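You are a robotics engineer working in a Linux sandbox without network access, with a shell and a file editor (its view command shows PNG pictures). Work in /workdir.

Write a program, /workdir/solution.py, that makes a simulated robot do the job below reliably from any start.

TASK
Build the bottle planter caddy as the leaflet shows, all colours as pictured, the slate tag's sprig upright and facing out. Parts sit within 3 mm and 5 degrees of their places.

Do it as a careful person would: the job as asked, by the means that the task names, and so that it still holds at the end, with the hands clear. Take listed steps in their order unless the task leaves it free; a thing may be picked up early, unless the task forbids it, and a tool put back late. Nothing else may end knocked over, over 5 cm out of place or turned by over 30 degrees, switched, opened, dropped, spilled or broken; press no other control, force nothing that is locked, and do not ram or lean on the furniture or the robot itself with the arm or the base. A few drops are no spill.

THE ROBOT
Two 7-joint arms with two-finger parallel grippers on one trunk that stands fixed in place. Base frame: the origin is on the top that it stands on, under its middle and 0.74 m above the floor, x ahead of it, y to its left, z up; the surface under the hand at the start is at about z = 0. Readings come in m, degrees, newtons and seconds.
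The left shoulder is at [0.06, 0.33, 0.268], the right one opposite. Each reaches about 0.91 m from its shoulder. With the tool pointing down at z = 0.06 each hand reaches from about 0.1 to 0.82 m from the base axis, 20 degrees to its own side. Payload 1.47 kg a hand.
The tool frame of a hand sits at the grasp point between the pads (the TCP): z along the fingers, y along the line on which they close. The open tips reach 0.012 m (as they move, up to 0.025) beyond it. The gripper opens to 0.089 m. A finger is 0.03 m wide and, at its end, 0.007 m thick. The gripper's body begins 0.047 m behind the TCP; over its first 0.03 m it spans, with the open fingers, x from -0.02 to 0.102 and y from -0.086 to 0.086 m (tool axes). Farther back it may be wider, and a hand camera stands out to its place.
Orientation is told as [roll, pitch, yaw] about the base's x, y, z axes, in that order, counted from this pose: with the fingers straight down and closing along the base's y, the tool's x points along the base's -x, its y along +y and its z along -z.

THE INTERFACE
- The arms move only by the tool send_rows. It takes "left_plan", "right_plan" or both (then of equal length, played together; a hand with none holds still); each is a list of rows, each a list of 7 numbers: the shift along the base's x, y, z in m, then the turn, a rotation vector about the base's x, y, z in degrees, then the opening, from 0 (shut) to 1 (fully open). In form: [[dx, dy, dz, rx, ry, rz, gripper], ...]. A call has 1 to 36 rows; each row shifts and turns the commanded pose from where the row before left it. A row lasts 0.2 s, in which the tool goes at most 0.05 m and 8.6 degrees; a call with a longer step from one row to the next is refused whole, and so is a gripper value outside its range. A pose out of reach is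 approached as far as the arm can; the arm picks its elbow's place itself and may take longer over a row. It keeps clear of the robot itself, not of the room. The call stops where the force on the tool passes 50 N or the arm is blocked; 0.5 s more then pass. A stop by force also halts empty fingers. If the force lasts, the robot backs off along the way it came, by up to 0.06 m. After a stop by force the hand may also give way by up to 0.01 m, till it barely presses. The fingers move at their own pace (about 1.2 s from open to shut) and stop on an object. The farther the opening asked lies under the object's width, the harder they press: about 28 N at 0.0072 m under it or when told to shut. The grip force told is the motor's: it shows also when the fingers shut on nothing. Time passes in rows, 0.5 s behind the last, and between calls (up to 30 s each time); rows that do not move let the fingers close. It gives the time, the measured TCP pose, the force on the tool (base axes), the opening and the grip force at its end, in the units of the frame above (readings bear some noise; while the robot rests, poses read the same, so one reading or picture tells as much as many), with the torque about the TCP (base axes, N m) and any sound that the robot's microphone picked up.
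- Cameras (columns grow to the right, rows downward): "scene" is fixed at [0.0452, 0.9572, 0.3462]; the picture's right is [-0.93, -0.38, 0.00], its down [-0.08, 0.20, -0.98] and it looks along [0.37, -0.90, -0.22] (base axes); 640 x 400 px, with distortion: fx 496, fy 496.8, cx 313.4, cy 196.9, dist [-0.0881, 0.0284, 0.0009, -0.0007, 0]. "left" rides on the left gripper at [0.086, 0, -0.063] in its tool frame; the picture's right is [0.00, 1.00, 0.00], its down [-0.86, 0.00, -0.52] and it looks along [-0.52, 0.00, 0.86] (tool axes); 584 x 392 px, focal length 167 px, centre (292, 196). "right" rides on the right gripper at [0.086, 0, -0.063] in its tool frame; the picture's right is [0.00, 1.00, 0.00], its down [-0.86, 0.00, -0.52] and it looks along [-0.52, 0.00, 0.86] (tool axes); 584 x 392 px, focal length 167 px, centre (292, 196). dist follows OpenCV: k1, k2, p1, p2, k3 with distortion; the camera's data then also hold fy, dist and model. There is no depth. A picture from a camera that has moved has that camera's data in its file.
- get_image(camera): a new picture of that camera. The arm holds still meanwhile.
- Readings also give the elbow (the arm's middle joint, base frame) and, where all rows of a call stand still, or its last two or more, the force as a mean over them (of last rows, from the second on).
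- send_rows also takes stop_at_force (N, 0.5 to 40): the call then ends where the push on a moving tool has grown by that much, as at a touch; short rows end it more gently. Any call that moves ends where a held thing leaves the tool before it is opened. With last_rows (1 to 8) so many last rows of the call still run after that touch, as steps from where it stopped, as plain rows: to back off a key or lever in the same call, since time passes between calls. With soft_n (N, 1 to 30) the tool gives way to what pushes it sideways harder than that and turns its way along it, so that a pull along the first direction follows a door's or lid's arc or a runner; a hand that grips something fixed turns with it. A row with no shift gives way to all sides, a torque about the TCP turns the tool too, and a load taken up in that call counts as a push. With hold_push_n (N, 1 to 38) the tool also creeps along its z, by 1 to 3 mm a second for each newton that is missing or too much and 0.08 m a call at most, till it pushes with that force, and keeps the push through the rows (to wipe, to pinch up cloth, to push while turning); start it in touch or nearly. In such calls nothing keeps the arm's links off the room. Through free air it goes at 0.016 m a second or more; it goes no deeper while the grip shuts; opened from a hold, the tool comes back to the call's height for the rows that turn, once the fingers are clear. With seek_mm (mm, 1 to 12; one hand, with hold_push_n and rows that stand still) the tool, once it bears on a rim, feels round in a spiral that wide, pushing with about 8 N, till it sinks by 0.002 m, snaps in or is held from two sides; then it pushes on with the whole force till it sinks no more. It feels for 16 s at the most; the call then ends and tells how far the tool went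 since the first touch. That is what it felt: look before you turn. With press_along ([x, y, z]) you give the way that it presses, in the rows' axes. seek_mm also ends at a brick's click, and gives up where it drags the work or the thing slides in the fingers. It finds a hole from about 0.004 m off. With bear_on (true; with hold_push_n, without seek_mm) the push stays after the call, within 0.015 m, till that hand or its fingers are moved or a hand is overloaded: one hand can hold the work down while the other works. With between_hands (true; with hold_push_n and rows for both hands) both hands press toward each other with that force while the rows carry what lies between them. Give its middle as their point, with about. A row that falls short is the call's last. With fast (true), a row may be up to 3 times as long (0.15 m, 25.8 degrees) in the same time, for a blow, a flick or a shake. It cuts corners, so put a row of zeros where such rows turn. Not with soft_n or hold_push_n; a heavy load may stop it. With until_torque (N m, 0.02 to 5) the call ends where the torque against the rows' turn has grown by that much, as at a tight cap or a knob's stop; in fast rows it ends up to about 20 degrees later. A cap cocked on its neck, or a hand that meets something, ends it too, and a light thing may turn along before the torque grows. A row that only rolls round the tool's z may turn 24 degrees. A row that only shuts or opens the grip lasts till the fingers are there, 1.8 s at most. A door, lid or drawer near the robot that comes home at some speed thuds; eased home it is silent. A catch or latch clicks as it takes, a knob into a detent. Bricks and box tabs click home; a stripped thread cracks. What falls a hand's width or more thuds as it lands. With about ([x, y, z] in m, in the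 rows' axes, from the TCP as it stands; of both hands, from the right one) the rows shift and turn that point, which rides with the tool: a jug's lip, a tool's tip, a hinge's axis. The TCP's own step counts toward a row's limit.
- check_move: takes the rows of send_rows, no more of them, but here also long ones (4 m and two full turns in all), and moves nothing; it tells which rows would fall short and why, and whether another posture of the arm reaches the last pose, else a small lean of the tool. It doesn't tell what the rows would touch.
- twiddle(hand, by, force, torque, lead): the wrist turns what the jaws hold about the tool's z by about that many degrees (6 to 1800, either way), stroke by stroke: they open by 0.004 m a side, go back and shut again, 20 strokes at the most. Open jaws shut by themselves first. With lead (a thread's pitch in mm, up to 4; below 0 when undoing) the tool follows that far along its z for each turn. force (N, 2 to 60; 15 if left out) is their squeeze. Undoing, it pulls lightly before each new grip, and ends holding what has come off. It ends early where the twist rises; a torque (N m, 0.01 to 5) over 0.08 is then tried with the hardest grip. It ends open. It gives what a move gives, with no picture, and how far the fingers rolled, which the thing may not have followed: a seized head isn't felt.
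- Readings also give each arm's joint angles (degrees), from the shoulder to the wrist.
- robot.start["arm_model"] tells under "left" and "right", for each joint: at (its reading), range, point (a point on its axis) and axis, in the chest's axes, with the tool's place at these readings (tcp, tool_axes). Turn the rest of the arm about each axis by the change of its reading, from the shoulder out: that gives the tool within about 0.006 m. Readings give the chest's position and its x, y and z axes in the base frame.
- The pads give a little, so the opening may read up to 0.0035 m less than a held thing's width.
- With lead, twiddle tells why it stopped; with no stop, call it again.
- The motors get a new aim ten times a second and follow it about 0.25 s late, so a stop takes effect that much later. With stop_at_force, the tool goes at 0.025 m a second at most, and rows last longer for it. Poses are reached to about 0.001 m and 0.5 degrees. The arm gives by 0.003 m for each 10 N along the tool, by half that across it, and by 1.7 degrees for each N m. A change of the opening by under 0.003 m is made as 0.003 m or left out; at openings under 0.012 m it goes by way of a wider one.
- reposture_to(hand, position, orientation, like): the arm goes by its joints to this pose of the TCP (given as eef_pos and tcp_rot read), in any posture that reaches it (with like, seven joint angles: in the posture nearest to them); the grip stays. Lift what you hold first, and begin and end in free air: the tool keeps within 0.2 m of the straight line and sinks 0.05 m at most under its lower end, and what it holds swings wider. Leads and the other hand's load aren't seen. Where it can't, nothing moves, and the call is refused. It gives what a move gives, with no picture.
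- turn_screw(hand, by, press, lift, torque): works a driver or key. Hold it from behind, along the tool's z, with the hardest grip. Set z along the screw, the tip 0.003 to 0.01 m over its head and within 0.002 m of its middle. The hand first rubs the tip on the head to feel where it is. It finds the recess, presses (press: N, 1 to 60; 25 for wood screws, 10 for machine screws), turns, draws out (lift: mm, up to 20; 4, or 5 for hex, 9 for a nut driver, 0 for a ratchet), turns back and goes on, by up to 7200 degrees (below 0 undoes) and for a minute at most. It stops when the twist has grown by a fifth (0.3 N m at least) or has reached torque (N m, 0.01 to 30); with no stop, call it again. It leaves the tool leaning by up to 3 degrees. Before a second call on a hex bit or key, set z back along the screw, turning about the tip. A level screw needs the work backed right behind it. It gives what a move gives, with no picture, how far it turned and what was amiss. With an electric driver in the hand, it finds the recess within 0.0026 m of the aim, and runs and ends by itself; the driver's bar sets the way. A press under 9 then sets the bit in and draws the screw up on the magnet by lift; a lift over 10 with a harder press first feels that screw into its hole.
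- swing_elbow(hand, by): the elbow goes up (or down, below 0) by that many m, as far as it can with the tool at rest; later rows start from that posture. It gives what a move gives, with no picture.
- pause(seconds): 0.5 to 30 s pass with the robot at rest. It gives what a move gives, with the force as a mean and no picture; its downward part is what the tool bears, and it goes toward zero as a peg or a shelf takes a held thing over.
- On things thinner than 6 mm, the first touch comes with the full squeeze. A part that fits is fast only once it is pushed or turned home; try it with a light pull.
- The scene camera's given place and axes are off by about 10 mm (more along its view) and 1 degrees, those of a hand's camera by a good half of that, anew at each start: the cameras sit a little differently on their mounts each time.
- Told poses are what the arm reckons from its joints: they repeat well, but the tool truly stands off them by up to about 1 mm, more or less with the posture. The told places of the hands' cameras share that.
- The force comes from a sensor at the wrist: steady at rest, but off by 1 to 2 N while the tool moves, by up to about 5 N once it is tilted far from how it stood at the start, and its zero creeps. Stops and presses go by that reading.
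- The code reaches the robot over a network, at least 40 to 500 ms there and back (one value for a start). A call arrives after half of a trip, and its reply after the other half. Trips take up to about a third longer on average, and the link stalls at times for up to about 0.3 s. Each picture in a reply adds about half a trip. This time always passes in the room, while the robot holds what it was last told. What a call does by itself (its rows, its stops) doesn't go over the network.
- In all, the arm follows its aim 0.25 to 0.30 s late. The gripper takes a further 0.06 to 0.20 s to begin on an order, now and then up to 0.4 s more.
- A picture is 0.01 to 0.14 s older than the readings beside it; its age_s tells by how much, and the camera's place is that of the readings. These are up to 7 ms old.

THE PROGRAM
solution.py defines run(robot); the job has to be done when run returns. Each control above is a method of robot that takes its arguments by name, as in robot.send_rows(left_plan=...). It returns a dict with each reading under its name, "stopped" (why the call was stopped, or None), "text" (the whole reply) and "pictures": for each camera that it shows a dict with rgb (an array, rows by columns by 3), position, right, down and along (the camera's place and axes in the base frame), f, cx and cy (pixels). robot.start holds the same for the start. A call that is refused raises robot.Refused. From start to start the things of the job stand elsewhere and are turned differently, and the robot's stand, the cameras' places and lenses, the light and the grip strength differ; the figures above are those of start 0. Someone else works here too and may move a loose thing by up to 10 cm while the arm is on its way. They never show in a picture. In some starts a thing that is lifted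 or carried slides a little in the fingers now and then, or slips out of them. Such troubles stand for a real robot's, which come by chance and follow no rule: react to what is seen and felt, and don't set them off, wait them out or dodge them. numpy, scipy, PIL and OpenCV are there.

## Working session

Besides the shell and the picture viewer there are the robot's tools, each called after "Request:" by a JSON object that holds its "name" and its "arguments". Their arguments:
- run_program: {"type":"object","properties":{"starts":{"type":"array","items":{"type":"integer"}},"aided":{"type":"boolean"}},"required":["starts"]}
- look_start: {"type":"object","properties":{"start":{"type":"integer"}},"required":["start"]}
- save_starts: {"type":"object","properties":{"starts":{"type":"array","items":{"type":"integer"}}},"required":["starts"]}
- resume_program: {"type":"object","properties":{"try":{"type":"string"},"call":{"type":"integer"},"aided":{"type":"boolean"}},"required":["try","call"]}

Start 0 reads:
t: 0.0
left_eef_pos: [0.3819, 0.0875, 0.3064]
left_tcp_rot: [0.1, 0.0, 0.0]
left_ft_force: [0.0, 0.0, 0.0]
left_wrist_torque: [0.0, 0.0, 0.0]
left_grip_width: 0.0888
left_gripper_force: 0.1
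left_joint angles: [44.2, -14.9, -6.3, 119.4, -1.7, 75.4, -141.4]
left_elbow: [0.0461, 0.351, 0.5649]
right_eef_pos: [0.4251, -0.263, 0.2672]
right_tcp_rot: [0.0, 0.0, 0.1]
right_ft_force: [0.0, 0.0, 0.0]
right_wrist_torque: [0.0, 0.0, 0.0]
right_grip_width: 0.0888
right_gripper_force: 0.1
right_joint angles: [75.1, -37.0, -51.7, 129.2, -28.9, 77.6, -143.5]
right_elbow: [0.061, -0.4858, 0.522]
chest position: [0.0001, -0.0001, 0.268]
chest axes: [[1.0, 0.0004, 0.0], [-0.0004, 1.0, 0.0], [0.0, 0.0, 1.0]]
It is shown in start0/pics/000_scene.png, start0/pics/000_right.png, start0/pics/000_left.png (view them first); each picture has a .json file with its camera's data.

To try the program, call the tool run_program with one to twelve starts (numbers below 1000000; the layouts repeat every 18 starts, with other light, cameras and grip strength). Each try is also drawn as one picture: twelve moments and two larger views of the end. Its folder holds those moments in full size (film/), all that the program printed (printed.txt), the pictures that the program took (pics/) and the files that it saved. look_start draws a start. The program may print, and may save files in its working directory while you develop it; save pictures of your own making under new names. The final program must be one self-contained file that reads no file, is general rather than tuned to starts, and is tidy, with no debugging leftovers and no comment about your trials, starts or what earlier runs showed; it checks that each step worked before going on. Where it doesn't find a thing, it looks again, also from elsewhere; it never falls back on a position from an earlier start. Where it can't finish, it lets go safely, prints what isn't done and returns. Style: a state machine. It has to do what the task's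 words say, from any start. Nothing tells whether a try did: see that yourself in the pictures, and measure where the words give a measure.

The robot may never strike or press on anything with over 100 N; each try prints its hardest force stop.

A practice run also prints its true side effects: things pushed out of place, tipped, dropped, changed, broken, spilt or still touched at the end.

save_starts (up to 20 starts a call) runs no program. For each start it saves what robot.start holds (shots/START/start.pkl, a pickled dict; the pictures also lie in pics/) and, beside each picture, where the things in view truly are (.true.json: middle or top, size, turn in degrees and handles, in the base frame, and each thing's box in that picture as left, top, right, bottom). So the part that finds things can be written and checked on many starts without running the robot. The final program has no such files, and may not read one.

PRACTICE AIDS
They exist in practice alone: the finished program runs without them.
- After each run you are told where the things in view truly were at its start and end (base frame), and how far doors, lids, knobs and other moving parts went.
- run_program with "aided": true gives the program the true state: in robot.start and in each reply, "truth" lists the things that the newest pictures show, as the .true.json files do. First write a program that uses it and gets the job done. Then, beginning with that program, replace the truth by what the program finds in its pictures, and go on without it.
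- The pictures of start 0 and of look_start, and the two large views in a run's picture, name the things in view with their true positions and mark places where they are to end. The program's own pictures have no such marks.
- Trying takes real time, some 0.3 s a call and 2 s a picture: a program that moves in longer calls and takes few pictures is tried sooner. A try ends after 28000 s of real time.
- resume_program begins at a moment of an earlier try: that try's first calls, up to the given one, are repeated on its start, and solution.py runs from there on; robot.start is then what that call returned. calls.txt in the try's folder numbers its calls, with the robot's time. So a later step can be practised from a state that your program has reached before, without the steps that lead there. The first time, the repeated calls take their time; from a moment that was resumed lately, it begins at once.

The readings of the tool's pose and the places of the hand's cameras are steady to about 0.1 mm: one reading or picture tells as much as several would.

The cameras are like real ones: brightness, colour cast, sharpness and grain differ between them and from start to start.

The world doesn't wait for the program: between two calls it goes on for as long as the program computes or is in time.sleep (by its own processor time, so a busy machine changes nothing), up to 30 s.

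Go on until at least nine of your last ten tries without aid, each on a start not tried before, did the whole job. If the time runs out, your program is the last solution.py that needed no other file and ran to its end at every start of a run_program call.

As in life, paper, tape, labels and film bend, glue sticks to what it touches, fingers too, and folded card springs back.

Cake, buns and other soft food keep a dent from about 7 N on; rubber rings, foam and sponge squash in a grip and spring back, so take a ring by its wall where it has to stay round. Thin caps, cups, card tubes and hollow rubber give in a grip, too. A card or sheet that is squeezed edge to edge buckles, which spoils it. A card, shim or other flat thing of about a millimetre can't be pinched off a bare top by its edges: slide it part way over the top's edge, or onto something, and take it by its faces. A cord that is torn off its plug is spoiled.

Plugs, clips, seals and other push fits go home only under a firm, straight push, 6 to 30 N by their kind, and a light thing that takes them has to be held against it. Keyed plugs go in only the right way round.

```bash
cd /workdir; ls -laR . | head -50; for f in start0/pics/*.json; do echo $f; cat $f; echo; done; nproc; free -g
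```

```text
.:
total 16
drwxr-xr-x  4 agent agent 4096 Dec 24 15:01 .
drwxr-xr-x 22 root  root  4096 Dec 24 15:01 ..
drwxr-xr-x  2 agent agent 4096 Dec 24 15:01 pics
drwxr-xr-x  3 agent agent 4096 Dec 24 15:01 start0

./pics:
total 8
drwxr-xr-x 2 agent agent 4096 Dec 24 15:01 .
drwxr-xr-x 4 agent agent 4096 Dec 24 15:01 ..

./start0:
total 12
drwxr-xr-x 3 agent agent 4096 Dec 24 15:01 .
drwxr-xr-x 4 agent agent 4096 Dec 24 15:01 ..
drwxr-xr-x 2 agent agent 4096 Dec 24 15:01 pics

./start0/pics:
total 1048
drwxr-xr-x 2 agent agent   4096 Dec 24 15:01 .
drwxr-xr-x 3 agent agent   4096 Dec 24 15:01 ..
-rw-r--r-- 1 agent agent    194 Jan  1  1970 000_left.json
-rw-r--r-- 1 agent agent 368439 Jan  1  1970 000_left.png
-rw-r--r-- 1 agent agent    197 Jan  1  1970 000_right.json
-rw-r--r-- 1 agent agent 354353 Jan  1  1970 000_right.png
-rw-r--r-- 1 agent agent    278 Jan  1  1970 000_scene.json
-rw-r--r-- 1 agent agent 324077 Jan  1  1970 000_scene.png
start0/pics/000_left.json
{"position": [0.2955, 0.0874, 0.3692], "right": [-0.0016, 1.0, 0.001], "down": [0.8551, 0.0008, 0.5185], "along": [0.5185, 0.0017, -0.8551], "f": 166.8, "cx": 292.0, "cy": 196.0, "age_s": 0.115}
start0/pics/000_right.json
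{"position": [0.3392, -0.2636, 0.3317], "right": [-0.0021, 1.0, -0.0006], "down": [0.8556, 0.0022, 0.5177], "along": [0.5177, 0.0006, -0.8556], "f": 166.8, "cx": 292.0, "cy": 196.0, "age_s": 0.102}
start0/pics/000_scene.json
{"position": [0.0452, 0.9572, 0.3462], "right": [-0.9258, -0.3779, 0.0], "down": [-0.0826, 0.2024, -0.9758], "along": [0.3688, -0.9035, -0.2186], "f": 496.0, "cx": 313.4, "cy": 196.9, "fy": 496.8, "dist": [-0.0881, 0.0284, 0.0009, -0.0007, 0], "model": "radial", "age_s": 0.094}
2
               total        used        free      shared  buff/cache   available
Mem:               3           0           3           0           0           3
Swap:              0           0           0
```

View /workdir/start0/pics/000_scene.png

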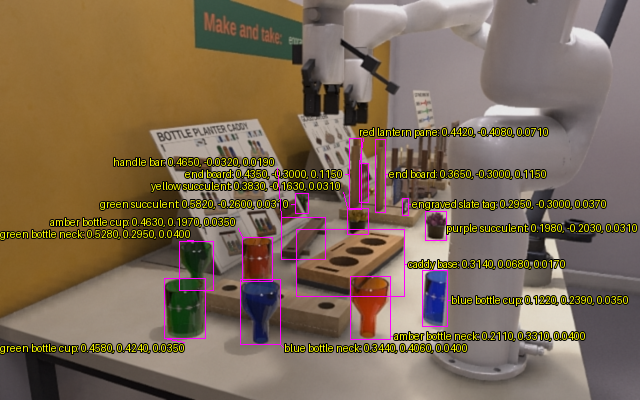

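View /workdir/start0/pics/000_right.png

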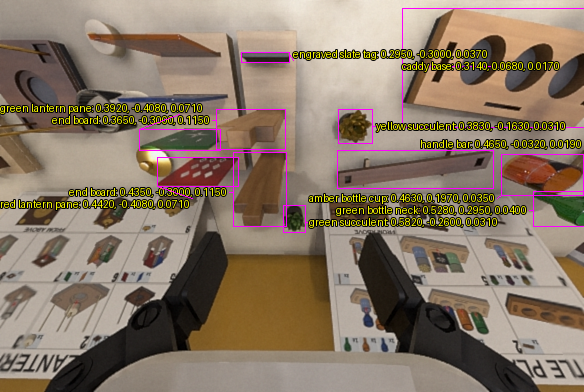

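View /workdir/start0/pics/000_left.png

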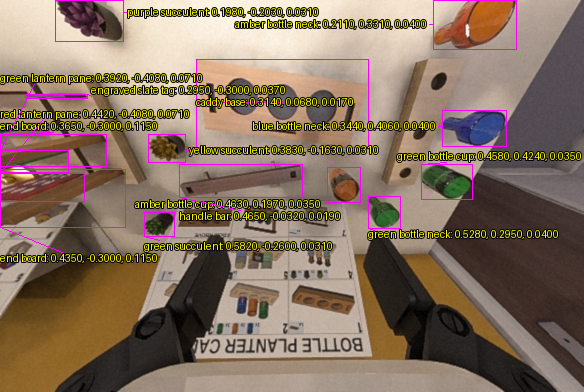

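Request:
{"name": "save_starts", "arguments": {"starts": [0,1,2,3,4,5,6,7,8,9,10,11,12,13,14,15,16,17]}}

```text
shots/0: start.pkl, pics/000_scene.true.json, pics/000_right.true.json, pics/000_left.true.json
shots/1: start.pkl, pics/000_scene.true.json, pics/000_right.true.json, pics/000_left.true.json
shots/2: start.pkl, pics/000_scene.true.json, pics/000_right.true.json, pics/000_left.true.json
shots/3: start.pkl, pics/000_scene.true.json, pics/000_right.true.json, pics/000_left.true.json
shots/4: start.pkl, pics/000_scene.true.json, pics/000_right.true.json, pics/000_left.true.json
shots/5: start.pkl, pics/000_scene.true.json, pics/000_right.true.json, pics/000_left.true.json
shots/6: start.pkl, pics/000_scene.true.json, pics/000_right.true.json, pics/000_left.true.json
shots/7: start.pkl, pics/000_scene.true.json, pics/000_right.true.json, pics/000_left.true.json
shots/8: start.pkl, pics/000_scene.true.json, pics/000_right.true.json, pics/000_left.true.json
shots/9: start.pkl, pics/000_scene.true.json, pics/000_right.true.json, pics/000_left.true.json
shots/10: start.pkl, pics/000_scene.true.json, pics/000_right.true.json, pics/000_left.true.json
shots/11: start.pkl, pics/000_scene.true.json, pics/000_right.true.json, pics/000_left.true.json
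shots/12: start.pkl, pics/000_scene.true.json, pics/000_right.true.json, pics/000_left.true.json
shots/13: start.pkl, pics/000_scene.true.json, pics/000_right.true.json, pics/000_left.true.json
shots/14: start.pkl, pics/000_scene.true.json, pics/000_right.true.json, pics/000_left.true.json
shots/15: start.pkl, pics/000_scene.true.json, pics/000_right.true.json, pics/000_left.true.json
shots/16: start.pkl, pics/000_scene.true.json, pics/000_right.true.json, pics/000_left.true.json
shots/17: start.pkl, pics/000_scene.true.json, pics/000_right.true.json, pics/000_left.true.json
```

Request:
{"name": "look_start", "arguments": {"start": 1}}

```text
t: 0.0
left_eef_pos: [0.4434, 0.1332, 0.2847]
left_tcp_rot: [0.0, 0.0, 0.1]
left_ft_force: [0.0, 0.0, 0.0]
left_wrist_torque: [0.0, 0.0, 0.0]
left_grip_width: 0.089
left_gripper_force: 0.0
left_joint angles: [53.4, -10.0, -24.3, 117.4, -4.3, 71.9, -149.1]
left_elbow: [0.075, 0.346, 0.565]
right_eef_pos: [0.4267, -0.2433, 0.3114]
right_tcp_rot: [0.2, -0.1, 0.1]
right_ft_force: [0.0, 0.0, 0.0]
right_wrist_torque: [0.0, 0.0, 0.0]
right_grip_width: 0.089
right_gripper_force: 0.1
right_joint angles: [77.1, -34.7, -48.8, 121.9, -25.4, 83.2, -143.0]
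right_elbow: [0.0682, -0.474, 0.529]
chest position: [0.0001, 0.0001, 0.2679]
chest axes: [[1.0, 0.0004, 0.0], [-0.0004, 1.0, 0.0], [0.0, 0.0, 1.0]]
pictures: runs/002_start1/pics/000_scene.png, runs/002_start1/pics/000_right.png, runs/002_start1/pics/000_left.png
```

```bash
cd /workdir; ls -R shots/0 runs; cat shots/0/pics/000_scene.true.json; echo; cat shots/0/pics/000_right.true.json; echo; python3 -c "
import pickle
s=pickle.load(open('shots/0/start.pkl','rb'))
for k,v in s.items():
    if k=='pictures':
        for c,p in v.items(): print(c,{a:(b if a!='rgb' else b.shape) for a,b in p.items()})
    else: print(k,':',v)
"; python3 -V; python3 -c "import cv2,scipy,numpy;print(cv2.__version__,scipy.__version__,numpy.__version__)"; pip list 2>/dev/null
```

```text
runs:
002_start1

runs/002_start1:
pics

runs/002_start1/pics:
000_left.json
000_left.png
000_right.json
000_right.png
000_scene.json
000_scene.png

shots/0:
pics
start.pkl

shots/0/pics:
000_left.json
000_left.png
000_left.true.json
000_right.json
000_right.png
000_right.true.json
000_scene.json
000_scene.png
000_scene.true.json
{"time_s": 0.0, "things": [{"name": "caddy base", "centre": [0.314, 0.068, 0.017], "size": [0.28, 0.104, 0.034], "yaw": 83.0, "tilt": 0, "foot_top_z": [0.0, 0.034], "box": [296, 229, 404, 296]}, {"name": "green bottle cup", "centre": [0.458, 0.424, 0.035], "size": [0.054, 0.054, 0.07], "yaw": -175.0, "tilt": 0, "foot_top_z": [0.0, 0.07], "box": [164, 278, 205, 338]}, {"name": "green bottle neck", "centre": [0.528, 0.295, 0.04], "size": [0.054, 0.054, 0.08], "yaw": -98.0, "tilt": 0, "foot_top_z": [0.0, 0.08], "box": [179, 241, 213, 290]}, {"name": "green succulent", "centre": [0.582, -0.26, 0.031], "size": [0.051, 0.05, 0.062], "yaw": -115.0, "tilt": 0, "foot_top_z": [0.0, 0.062], "box":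 [295, 193, 308, 213]}, {"name": "amber bottle cup", "centre": [0.463, 0.197, 0.035], "size": [0.054, 0.054, 0.07], "yaw": 173.0, "tilt": 0, "foot_top_z": [0.0, 0.07], "box": [242, 237, 272, 281]}, {"name": "amber bottle neck", "centre": [0.211, 0.331, 0.04], "size": [0.054, 0.054, 0.08], "yaw": -123.0, "tilt": 0, "foot_top_z": [0.0, 0.08], "box": [350, 276, 390, 339]}, {"name": "purple succulent", "centre": [0.198, -0.203, 0.031], "size": [0.051, 0.05, 0.062], "yaw": -116.0, "tilt": 0, "foot_top_z": [0.0, 0.062], "box": [425, 211, 446, 240]}, {"name": "blue bottle cup", "centre": [0.122, 0.239, 0.035], "size": [0.054, 0.054, 0.07], "yaw": -94.0, "tilt": 0, "foot_top_z": [0.0, 0.07], "box": [422, 270, 447, 326]}, {"name": "blue bottle neck", "centre": [0.344, 0.406, 0.04], "size": [0.054, 0.054, 0.08], "yaw": -176.0, "tilt": 0, "foot_top_z": [0.0, 0.08], "box": [240, 279, 280, 344]}, {"name": "yellow succulent", "centre": [0.383, -0.163, 0.031], "size": [0.051, 0.05, 0.062], "yaw": -94.0, "tilt": 0, "foot_top_z": [0.0, 0.062], "box": [347, 208, 368, 234]}, {"name": "end board", "centre": [0.365, -0.3, 0.115], "size": [0.012, 0.044, 0.205], "yaw": 0.0, "tilt": 0, "foot_top_z": [0.012, 0.217], "box": [375, 139, 385, 212]}, {"name": "end board", "centre": [0.435, -0.3, 0.115], "size": [0.012, 0.044, 0.205], "yaw": 0.0, "tilt": 0, "foot_top_z": [0.012, 0.217], "box": [349, 138, 361, 209]}, {"name": "handle bar", "centre": [0.465, -0.032, 0.019], "size": [0.28, 0.032, 0.014], "yaw": -81.0, "tilt": 0, "foot_top_z": [0.012, 0.026], "box": [281, 217, 325, 259]}, {"name": "engraved slate tag", "centre": [0.295, -0.3, 0.037], "size": [0.06, 0.005, 0.05], "yaw": -90.0, "tilt": 0, "foot_top_z": [0.012, 0.062], "box": [402, 198, 408, 215]}, {"name": "red lantern pane", "centre": [0.442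, -0.408, 0.071], "size": [0.083, 0.004, 0.118], "yaw": -90.0, "tilt": 2, "foot_top_z": [0.012, 0.13], "box": [359, 163, 368, 202]}, {"name": "green lantern pane", "centre": [0.392, -0.408, 0.071], "size": [0.083, 0.004, 0.118], "yaw": -90.0, "tilt": 2, "foot_top_z": [0.012, 0.13]}]}
{"time_s": 0.0, "things": [{"name": "caddy base", "centre": [0.314, 0.068, 0.017], "size": [0.28, 0.104, 0.034], "yaw": 83.0, "tilt": 0, "foot_top_z": [0.0, 0.034], "box": [402, 8, 584, 127]}, {"name": "green bottle cup", "centre": [0.458, 0.424, 0.035], "size": [0.054, 0.054, 0.07], "yaw": -175.0, "tilt": 0, "foot_top_z": [0.0, 0.07]}, {"name": "green bottle neck", "centre": [0.528, 0.295, 0.04], "size": [0.054, 0.054, 0.08], "yaw": -98.0, "tilt": 0, "foot_top_z": [0.0, 0.08], "box": [533, 191, 584, 226]}, {"name": "green succulent", "centre": [0.582, -0.26, 0.031], "size": [0.051, 0.05, 0.062], "yaw": -115.0, "tilt": 0, "foot_top_z": [0.0, 0.062], "box": [283, 205, 305, 232]}, {"name": "amber bottle cup", "centre": [0.463, 0.197, 0.035], "size": [0.054, 0.054, 0.07], "yaw": 173.0, "tilt": 0, "foot_top_z": [0.0, 0.07], "box": [501, 154, 583, 195]}, {"name": "amber bottle neck", "centre": [0.211, 0.331, 0.04], "size": [0.054, 0.054, 0.08], "yaw": -123.0, "tilt": 0, "foot_top_z": [0.0, 0.08]}, {"name": "purple succulent", "centre": [0.198, -0.203, 0.031], "size": [0.051, 0.05, 0.062], "yaw": -116.0, "tilt": 0, "foot_top_z": [0.0, 0.062]}, {"name": "blue bottle cup", "centre": [0.122, 0.239, 0.035], "size": [0.054, 0.054, 0.07], "yaw": -94.0, "tilt": 0, "foot_top_z": [0.0, 0.07]}, {"name": "blue bottle neck", "centre": [0.344, 0.406, 0.04], "size": [0.054, 0.054, 0.08], "yaw": -176.0, "tilt": 0, "foot_top_z": [0.0, 0.08]}, {"name": "yellow succulent", "centre": [0.383, -0.163, 0.031], "size":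 [0.051, 0.05, 0.062], "yaw": -94.0, "tilt": 0, "foot_top_z": [0.0, 0.062], "box": [338, 109, 372, 143]}, {"name": "end board", "centre": [0.365, -0.3, 0.115], "size": [0.012, 0.044, 0.205], "yaw": 0.0, "tilt": 0, "foot_top_z": [0.012, 0.217], "box": [216, 109, 285, 149]}, {"name": "end board", "centre": [0.435, -0.3, 0.115], "size": [0.012, 0.044, 0.205], "yaw": 0.0, "tilt": 0, "foot_top_z": [0.012, 0.217], "box": [233, 152, 286, 226]}, {"name": "handle bar", "centre": [0.465, -0.032, 0.019], "size": [0.28, 0.032, 0.014], "yaw": -81.0, "tilt": 0, "foot_top_z": [0.012, 0.026], "box": [337, 150, 493, 188]}, {"name": "engraved slate tag", "centre": [0.295, -0.3, 0.037], "size": [0.06, 0.005, 0.05], "yaw": -90.0, "tilt": 0, "foot_top_z": [0.012, 0.062], "box": [241, 52, 289, 62]}, {"name": "red lantern pane", "centre": [0.442, -0.408, 0.071], "size": [0.083, 0.004, 0.118], "yaw": -90.0, "tilt": 2, "foot_top_z": [0.012, 0.13], "box": [157, 157, 238, 186]}, {"name": "green lantern pane", "centre": [0.392, -0.408, 0.071], "size": [0.083, 0.004, 0.118], "yaw": -90.0, "tilt": 2, "foot_top_z": [0.012, 0.13], "box": [139, 129, 220, 150]}]}
stopped : None
text : t: 0.0
left_eef_pos: [0.3819, 0.0875, 0.3064]
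left_tcp_rot: [0.1, 0.0, 0.0]
left_ft_force: [0.0, 0.0, 0.0]
left_wrist_torque: [0.0, 0.0, 0.0]
left_grip_width: 0.0888
left_gripper_force: 0.1
left_joint angles: [44.2, -14.9, -6.3, 119.4, -1.7, 75.4, -141.4]
left_elbow: [0.0461, 0.351, 0.5649]
right_eef_pos: [0.4251, -0.263, 0.2672]
right_tcp_rot: [0.0, 0.0, 0.1]
right_ft_force: [0.0, 0.0, 0.0]
right_wrist_torque: [0.0, 0.0, 0.0]
right_grip_width: 0.0888
right_gripper_force: 0.1
right_joint angles: [75.1, -37.0, -51.7, 129.2, -28.9, 77.6, -143.5]
right_elbow: [0.061, -0.4858, 0.522]
chest position: [0.0001, -0.0001, 0.268]
chest axes: [[1.0, 0.0004, 0.0], [-0.0004, 1.0, 0.0], [0.0, 0.0, 1.0]]
t : 0.0
left_eef_pos : [0.3819, 0.0875, 0.3064]
left_tcp_rot : [0.1, 0.0, 0.0]
left_ft_force : [0.0, 0.0, 0.0]
left_wrist_torque : [0.0, 0.0, 0.0]
left_grip_width : 0.0888
left_gripper_force : 0.1
left_joint angles : [44.2, -14.9, -6.3, 119.4, -1.7, 75.4, -141.4]
left_elbow : [0.0461, 0.351, 0.5649]
right_eef_pos : [0.4251, -0.263, 0.2672]
right_tcp_rot : [0.0, 0.0, 0.1]
right_ft_force : [0.0, 0.0, 0.0]
right_wrist_torque : [0.0, 0.0, 0.0]
right_grip_width : 0.0888
right_gripper_force : 0.1
right_joint angles : [75.1, -37.0, -51.7, 129.2, -28.9, 77.6, -143.5]
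right_elbow : [0.061, -0.4858, 0.522]
chest position : [0.0001, -0.0001, 0.268]
chest axes : [[1.0, 0.0004, 0.0], [-0.0004, 1.0, 0.0], [0.0, 0.0, 1.0]]
scene {'position': array([0.0452, 0.9572, 0.3462]), 'right': array([-0.9258, -0.3779,  0.    ]), 'down': array([-0.0826,  0.2024, -0.9758]), 'along': array([ 0.3688, -0.9035, -0.2186]), 'f': 496.0, 'cx': 313.4, 'cy': 196.9, 'fy': 496.8, 'dist': array([-0.0881,  0.0284,  0.0009, -0.0007,  0.    ]), 'model': 'radial', 'age_s': 0.094, 'rgb': (400, 640, 3)}
right {'position': array([ 0.3392, -0.2636,  0.3317]), 'right': array([-2.1e-03,  1.0e+00, -6.0e-04]), 'down': array([0.8556, 0.0022, 0.5177]), 'along': array([ 5.177e-01,  6.000e-04, -8.556e-01]), 'f': 166.8, 'cx': 292.0, 'cy': 196.0, 'age_s': 0.102, 'rgb': (392, 584, 3)}
left {'position': array([0.2955, 0.0874, 0.3692]), 'right': array([-0.0016,  1.    ,  0.001 ]), 'down': array([8.551e-01, 8.000e-04, 5.185e-01]), 'along': array([ 0.5185,  0.0017, -0.8551]), 'f': 166.8, 'cx': 292.0, 'cy': 196.0, 'age_s': 0.115, 'rgb': (392, 584, 3)}
arm_model : {'left': {'at': [44.22, -14.85, -6.31, 119.37, -1.74, 75.41, -141.41], 'range': [[-175.0, 175.0], [-116.0, 118.0], [-175.0, 175.0], [-3.0, 181.0], [-175.0, 175.0], [-95.0, 178.0], [-175.0, 175.0]], 'point': [[0.06, 0.33, 0.0], [0.06, 0.33, 0.0], [0.0062, 0.3824, 0.2832], [0.0463, 0.3513, 0.2966], [0.3223, 0.1344, 0.2852], [0.3223, 0.1344, 0.2852], [0.3818, 0.0871, 0.1882]], 'axis': [[0.0, 0.0, -1.0], [0.6974, 0.7167, 0.0], [0.1837, -0.1787, -0.9666], [0.6171, 0.7864, -0.0281], [-0.7569, 0.6029, 0.2521], [0.6233, 0.782, 0.0012], [-0.0006, -0.0011, 1.0]], 'slides': [False, False, False, False, False, False, False], 'tcp': [0.3819, 0.0873, 0.0384], 'tool_axes': [[-1.0, -0.0005, -0.0006], [-0.0005, 1.0, 0.0011], [0.0006, 0.0011, -1.0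]]}, 'right': {'at': [75.07, -37.01, -51.72, 129.18, -28.94, 77.6, -143.54], 'range': [[-175.0, 175.0], [-116.0, 118.0], [-175.0, 175.0], [-3.0, 181.0], [-175.0, 175.0], [-95.0, 178.0], [-175.0, 175.0]], 'point': [[0.06, -0.33, 0.0], [0.06, -0.33, 0.0], [0.0146, -0.5004, 0.234], [0.0611, -0.486, 0.2536], [0.3639, -0.3084, 0.246], [0.3639, -0.3084, 0.246], [0.4249, -0.2632, 0.149]], 'axis': [[0.0, 0.0, 1.0], [-0.9662, 0.2576, 0.0], [-0.1551, -0.5817, 0.7985], [-0.437, 0.7653, 0.4726], [0.7848, 0.5812, -0.2154], [-0.5951, 0.8036, 0.0001], [-0.0005, -0.0003, -1.0]], 'slides': [False, False, False, False, False, False, False], 'tcp': [0.4249, -0.2632, -0.0008], 'tool_axes': [[-1.0, -0.0011, 0.0005], [-0.0011, 1.0, -0.0003], [-0.0005, -0.0003, -1.0]]}}
Python 3.13.15
4.12.0 1.16.1 2.3.5
```

View /workdir/runs/002_start1/pics/000_scene.png

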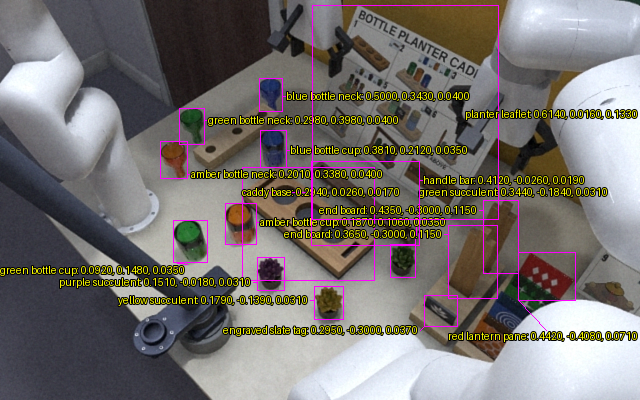

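```bash
cd /workdir; mkdir -p tmp; cat > tools_mont.py <<'E'
import sys,cv2,numpy as np
def mont(files,out,cols=3,scale=1.0):
    ims=[cv2.imread(f) for f in files]
    h=max(i.shape[0] for i in ims);w=max(i.shape[1] for i in ims)
    rows=(len(ims)+cols-1)//cols
    M=np.zeros((rows*h,cols*w,3),np.uint8)
    for k,i in enumerate(ims):
        M[k//cols*h:k//cols*h+i.shape[0],k%cols*w:k%cols*w+i.shape[1]]=i
    if scale!=1: M=cv2.resize(M,None,fx=scale,fy=scale,interpolation=cv2.INTER_CUBIC if scale>1 else cv2.INTER_AREA)
    cv2.imwrite(out,M)
if __name__=='__main__':
    mont(sys.argv[4:],sys.argv[1],int(sys.argv[2]),float(sys.argv[3]))
E
python3 tools_mont.py tmp/a.png 3 1 $(for i in 0 1 2 3 4 5 6 7 8; do echo shots/$i/pics/000_scene.png; done)
python3 tools_mont.py tmp/b.png 3 1 $(for i in 9 10 11 12 13 14 15 16 17; do echo shots/$i/pics/000_scene.png; done)
python3 - <<'E'
import json,pickle
for s in range(18):
    T={}
    for c in ['scene','left','right']:
        for t in json.load(open(f'shots/{s}/pics/000_{c}.true.json'))['things']:
            T[(t['name'],tuple(t['centre']))]=t
    st=pickle.load(open(f'shots/{s}/start.pkl','rb'))
    print('---',s,st['left_eef_pos'],st['right_eef_pos'],st['pictures']['scene']['position'],st['pictures']['left']['f'],st['pictures']['right']['f'],st['chest position'])
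    print('; '.join(f"{t['name'].replace('bottle ','').replace('succulent','succ')} {t['centre'][0]:.3f},{t['centre'][1]:.3f}"+(f" y{t['yaw']:.0f}" if not any(k in t['name'] for k in ('cup','neck','succ')) else '') for k,t in sorted(T.items()) if 'lantern' not in t['name']))
E
```

```text
--- 0 [0.3819, 0.0875, 0.3064] [0.4251, -0.263, 0.2672] [0.0452 0.9572 0.3462] 166.8 166.8 [0.0001, -0.0001, 0.268]
amber cup 0.463,0.197; amber neck 0.211,0.331; blue cup 0.122,0.239; blue neck 0.344,0.406; caddy base 0.314,0.068 y83; end board 0.365,-0.300 y0; end board 0.435,-0.300 y0; engraved slate tag 0.295,-0.300 y-90; green cup 0.458,0.424; green neck 0.528,0.295; green succ 0.582,-0.260; handle bar 0.465,-0.032 y-81; purple succ 0.198,-0.203; yellow succ 0.383,-0.163
--- 1 [0.4434, 0.1332, 0.2847] [0.4267, -0.2433, 0.3114] [-0.1357 -0.4131  0.8373] 166.8 166.8 [0.0001, 0.0001, 0.2679]
amber cup 0.187,0.106; amber neck 0.201,0.338; blue cup 0.381,0.212; blue neck 0.500,0.343; caddy base 0.294,0.026 y-91; end board 0.365,-0.300 y0; end board 0.435,-0.300 y0; engraved slate tag 0.295,-0.300 y-90; green cup 0.092,0.148; green neck 0.298,0.398; green succ 0.344,-0.184; handle bar 0.412,-0.026 y-93; planter leaflet 0.614,0.016 y-93; purple succ 0.151,-0.018; yellow succ 0.179,-0.139
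--- 2 [0.4365, 0.1529, 0.2602] [0.4109, -0.2136, 0.2957] [-0.1578 -0.49    0.763 ] 166.8 166.8 [-0.0, -0.0001, 0.2679]
amber cup 0.487,0.391; amber neck 0.225,0.441; blue cup 0.138,0.249; blue neck 0.300,0.461; caddy base 0.277,0.054 y-97; end board 0.331,-0.237 y-2; end board 0.401,-0.239 y-2; engraved slate tag 0.261,-0.235 y-92; green cup 0.253,0.265; green neck 0.381,0.317; green succ 0.107,0.033; handle bar 0.428,0.079 y-92; handle rest 0.428,0.079 y-92; planter leaflet 0.576,0.071 y-90; purple succ 0.418,-0.131; yellow succ 0.044,-0.096
--- 3 [0.4445, 0.1286, 0.2893] [0.4203, -0.2836, 0.2722] [-0.2037 -0.342   0.9099] 166.8 166.8 [-0.0001, -0.0, 0.2679]
amber cup 0.376,0.503; amber neck 0.148,0.202; blue cup 0.359,0.257; blue neck 0.208,0.291; caddy base 0.275,0.034 y-88; end board 0.315,-0.250 y0; end board 0.385,-0.250 y0; engraved slate tag 0.245,-0.250 y-90; green cup 0.234,0.456; green neck 0.483,0.358; green succ 0.394,-0.137; handle bar 0.406,0.062 y-83; purple succ 0.143,-0.053; yellow succ 0.586,-0.213
--- 4 [0.0681, 0.7306, 0.3429] [0.3892, 0.0436, 0.3445] [-0.2303  1.4493  0.9109] 166.8 166.8 [-0.0002, 0.0002, 0.2679]
amber cup 0.415,0.904; amber neck 0.224,0.805; blue cup 0.135,0.705; blue neck 0.330,0.910; caddy base 0.187,0.519 y147; end board 0.360,0.219 y3; end board 0.429,0.223 y3; engraved slate tag 0.290,0.216 y-87; green cup 0.381,0.718; green neck 0.504,0.845; green succ 0.532,0.153; handle bar 0.418,0.436 y-78; purple succ 0.248,0.330; yellow succ 0.200,0.190
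--- 5 [0.397, 0.238, 0.3236] [0.4507, -0.1049, 0.2474] [-0.1584 -0.2773  0.8139] 166.8 166.8 [-0.0002, -0.0002, 0.2681]
amber cup 0.198,0.186; amber neck 0.233,0.446; blue cup 0.317,0.528; blue neck 0.527,0.406; caddy base 0.317,0.118 y-94; end board 0.365,-0.200 y0; end board 0.435,-0.200 y0; end board rack 0.365,-0.200 y-90; engraved slate tag 0.295,-0.200 y-90; green cup 0.179,0.280; green neck 0.410,0.492; green succ 0.197,0.037; handle bar 0.457,0.156 y-104; purple succ 0.240,-0.096; yellow succ 0.435,-0.086
--- 6 [0.0683, 0.7304, 0.3278] [0.3888, 0.0465, 0.2795] [-0.0766 -0.2473  1.2254] 166.8 166.8 [-0.0001, -0.0001, 0.268]
amber cup 0.465,0.729; amber neck 0.154,0.836; blue cup 0.116,0.681; blue neck 0.454,0.900; caddy base 0.221,0.543 y-12; end board 0.365,0.200 y0; end board 0.435,0.200 y0; engraved slate tag 0.295,0.200 y-90; green cup 0.315,0.702; green neck 0.358,0.910; green succ 0.110,0.166; handle bar 0.428,0.515 y-81; purple succ 0.243,0.379; yellow succ 0.342,0.328
--- 7 [0.3919, 0.2464, 0.319] [0.4605, -0.0449, 0.2703] [-0.0783  0.9736  0.6501] 166.8 166.8 [-0.0, 0.0002, 0.2681]
amber cup 0.366,0.405; amber neck 0.527,0.509; blue cup 0.265,0.443; blue neck 0.181,0.384; caddy base 0.310,0.210 y-90; end board 0.365,-0.100 y0; end board 0.435,-0.100 y0; engraved slate tag 0.295,-0.100 y-90; green cup 0.172,0.197; green neck 0.250,0.632; green succ 0.442,0.001; handle bar 0.445,0.200 y-87; purple succ 0.537,-0.119; yellow succ 0.343,0.005
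--- 8 [0.3881, 0.0537, 0.2859] [0.3633, -0.3446, 0.3322] [-0.2255 -0.4546  0.8625] 166.8 166.8 [0.0, -0.0001, 0.268]
amber cup 0.394,0.208; amber neck 0.182,0.149; blue cup 0.056,0.211; blue neck 0.546,0.269; caddy base 0.307,0.017 y-92; end board 0.344,-0.284 y-4; end board 0.414,-0.289 y-4; engraved slate tag 0.275,-0.279 y-94; green cup 0.178,0.018; green neck 0.283,0.407; green succ 0.186,-0.174; handle bar 0.429,0.019 y-94; purple succ 0.527,-0.314; yellow succ 0.152,-0.082
--- 9 [0.4025, 0.228, 0.3395] [0.4387, -0.1481, 0.2813] [-0.06   -0.3111  0.8857] 166.8 166.8 [0.0001, 0.0, 0.2682]
amber cup 0.428,0.524; amber neck 0.198,0.372; blue cup 0.176,0.134; blue neck 0.193,0.239; caddy base 0.310,0.110 y-90; end board 0.365,-0.200 y0; end board 0.435,-0.200 y0; engraved slate tag 0.295,-0.200 y-90; green cup 0.408,0.327; green neck 0.288,0.489; green succ 0.414,-0.074; handle bar 0.424,0.132 y82; purple succ 0.204,0.019; yellow succ 0.155,-0.095
--- 10 [0.3866, 0.0594, 0.3364] [0.3848, -0.2575, 0.3559] [-0.1381 -0.3433  0.8471] 166.8 166.8 [-0.0, 0.0, 0.2682]
amber cup 0.372,0.445; amber neck 0.426,0.241; blue cup 0.273,0.223; blue neck 0.280,0.409; caddy base 0.236,0.088 y7; end board 0.369,-0.285 y7; end board 0.438,-0.276 y7; engraved slate tag 0.299,-0.294 y-83; green cup 0.070,0.210; green neck 0.483,0.405; green succ 0.428,-0.177; handle bar 0.463,0.015 y-91; purple succ 0.213,-0.207; yellow succ 0.290,-0.110
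--- 11 [0.4177, 0.1981, 0.3342] [0.4372, -0.1527, 0.2607] [-0.0046  0.166   1.0222] 166.8 166.8 [-0.0002, 0.0001, 0.268]
amber cup 0.442,0.257; amber neck 0.469,0.510; blue cup 0.344,0.521; blue neck 0.222,0.498; caddy base 0.310,0.110 y-90; end board 0.365,-0.200 y0; end board 0.435,-0.200 y0; engraved slate tag 0.295,-0.200 y-90; green cup 0.347,0.316; green neck 0.192,0.361; green succ 0.445,-0.052; handle bar 0.180,0.127 y104; purple succ 0.303,-0.090; yellow succ 0.592,-0.160
--- 12 [0.4619, 0.0312, 0.3397] [0.4202, -0.2667, 0.2595] [-0.2149 -0.4922  0.8474] 166.8 166.8 [-0.0001, -0.0001, 0.2679]
amber cup 0.536,0.288; amber neck 0.432,0.399; blue cup 0.106,0.162; blue neck 0.201,0.353; caddy base 0.311,0.029 y-85; end board 0.365,-0.300 y0; end board 0.435,-0.300 y0; engraved slate tag 0.295,-0.300 y-90; green cup 0.633,0.294; green neck 0.194,0.123; green succ 0.620,-0.310; handle bar 0.415,0.041 y-94; purple succ 0.138,-0.143; yellow succ 0.348,-0.166
--- 13 [0.4102, 0.3956, 0.322] [0.4991, -0.0004, 0.2644] [-0.0887 -0.2539  0.9402] 166.8 166.8 [-0.0, 0.0, 0.268]
amber cup 0.347,0.596; amber neck 0.364,0.425; blue neck 0.228,0.524; caddy base 0.297,0.207 y-93; end board 0.381,-0.083 y4; end board 0.451,-0.079 y4; end board rack 0.381,-0.083 y-86; engraved slate tag 0.311,-0.088 y-86; green cup 0.567,0.582; green neck 0.452,0.440; green succ 0.185,-0.166; handle bar 0.442,0.131 y-68; planter leaflet 0.631,0.170 y-90; purple succ 0.181,0.166; yellow succ 0.144,0.090
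--- 14 [0.3805, 0.0925, 0.3296] [0.421, -0.3796, 0.3294] [-0.223  -1.477   0.6603] 166.8 166.8 [0.0002, 0.0, 0.2679]
amber cup 0.101,0.179; amber neck 0.445,0.354; blue cup 0.105,0.077; blue neck 0.281,0.370; caddy base 0.311,0.017 y-90; end board 0.365,-0.300 y0; end board 0.435,-0.300 y0; engraved slate tag 0.295,-0.300 y-90; green cup 0.203,0.001; green neck 0.380,0.234; green succ 0.579,-0.248; handle bar 0.413,0.011 y-90; purple succ 0.214,-0.238; yellow succ 0.477,-0.154
--- 15 [0.3939, 0.2424, 0.2844] [0.4909, -0.0896, 0.2547] [-0.0947 -0.0134  1.0451] 166.8 166.8 [-0.0, -0.0001, 0.2681]
amber cup 0.347,0.502; amber neck 0.196,0.416; blue cup 0.316,0.310; blue neck 0.178,0.316; caddy base 0.305,0.107 y-84; end board 0.258,-0.190 y-1; end board 0.328,-0.191 y-1; engraved slate tag 0.188,-0.188 y-91; green cup 0.421,0.323; green neck 0.448,0.489; green succ 0.438,-0.094; handle bar 0.432,0.118 y85; purple succ 0.161,0.208; yellow succ 0.528,-0.160
--- 16 [0.0675, 0.7305, 0.3277] [0.4535, 0.0915, 0.2641] [-0.0274  0.0392  0.9551] 166.8 166.8 [-0.0002, -0.0001, 0.2679]
amber cup 0.444,0.715; amber neck 0.275,0.836; blue cup 0.212,0.672; blue neck 0.399,0.899; caddy base 0.201,0.487 y-21; end board 0.365,0.200 y0; end board 0.435,0.200 y0; engraved slate tag 0.295,0.200 y-90; green cup 0.063,0.643; green neck 0.549,0.792; green succ 0.401,0.299; handle bar 0.408,0.511 y89; purple succ 0.225,0.299; yellow succ 0.161,0.144
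--- 17 [0.4358, 0.4387, 0.2468] [0.463, -0.0056, 0.3055] [-0.4108 -0.3392  1.1601] 166.8 166.8 [-0.0002, -0.0002, 0.2679]
amber neck 0.402,0.582; blue cup 0.279,0.624; blue neck 0.376,0.402; neck rack 0.365,0.520; caddy base 0.310,0.210 y-90; end board 0.353,-0.089 y-2; end board 0.423,-0.091 y-2; engraved slate tag 0.283,-0.086 y-92; green cup 0.576,0.578; green succ 0.526,-0.087; handle bar 0.449,0.193 y101; handle rest 0.457,0.249 y-99; purple succ 0.102,0.169; yellow succ 0.205,0.089
```

View /workdir/tmp/a.png

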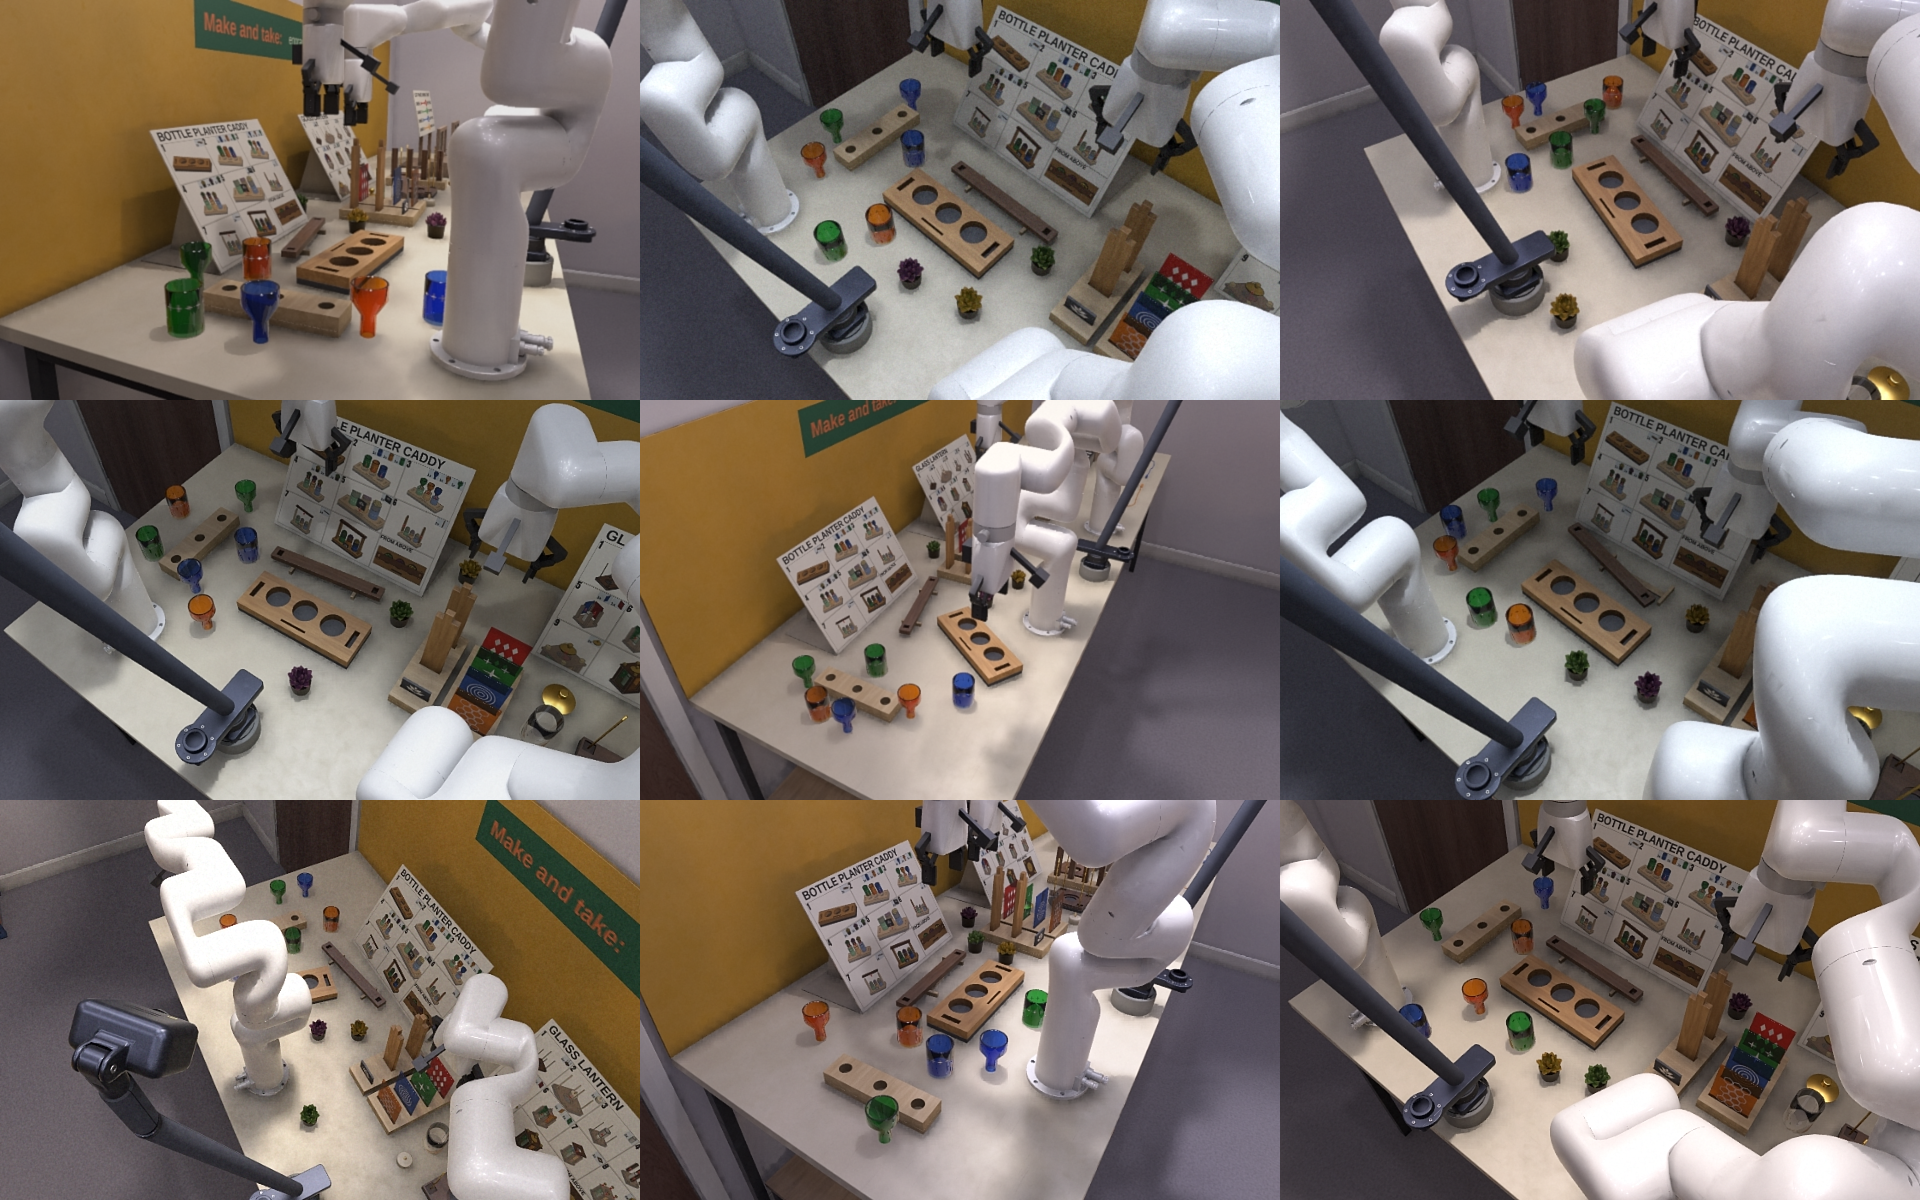

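View /workdir/tmp/b.png

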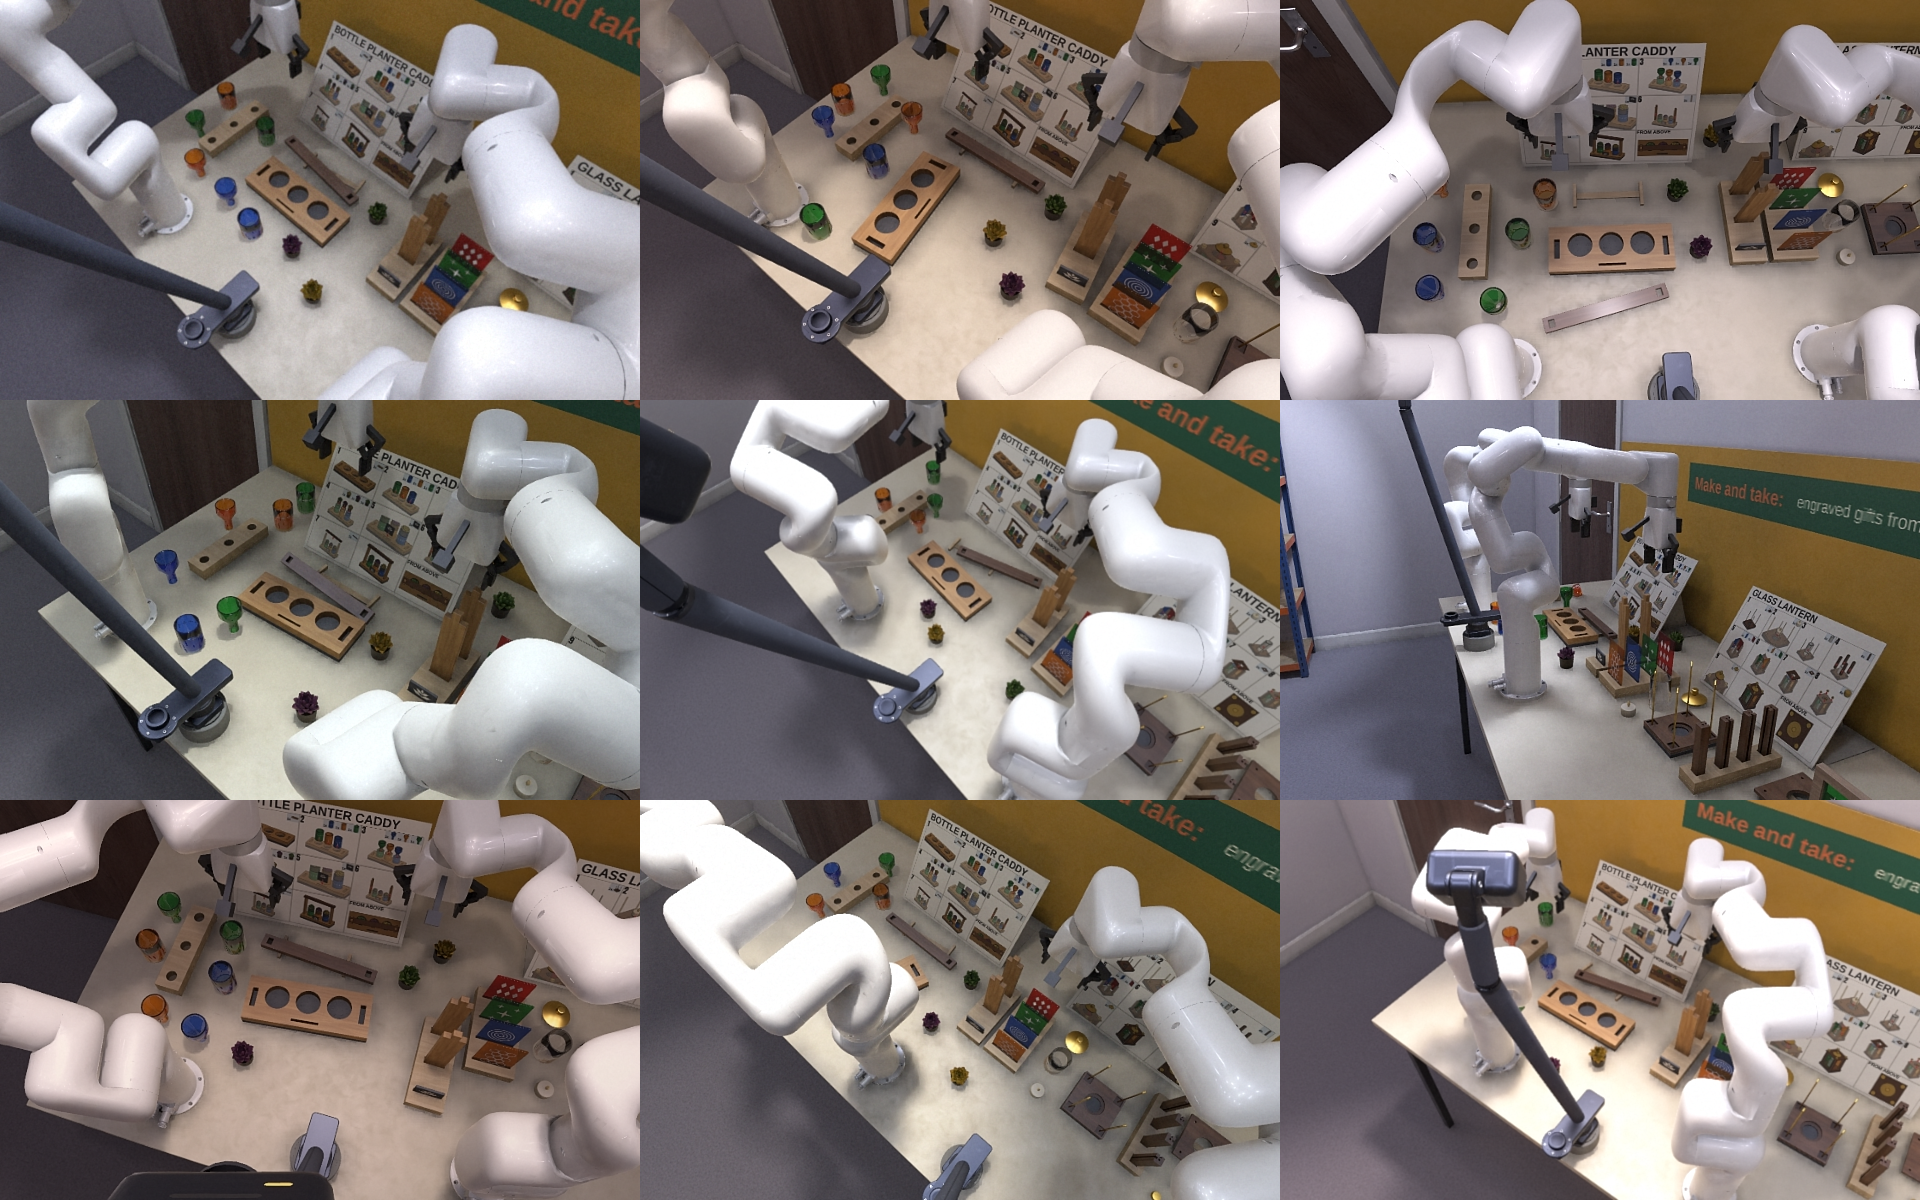

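```bash
cd /workdir; python3 - <<'E'
import cv2,numpy as np
a=cv2.imread('shots/0/pics/000_left.png')[::-1,::-1]
cv2.imwrite('tmp/c.png',cv2.resize(a,None,fx=3,fy=3,interpolation=cv2.INTER_CUBIC))
E
```

```text
(no output)
```

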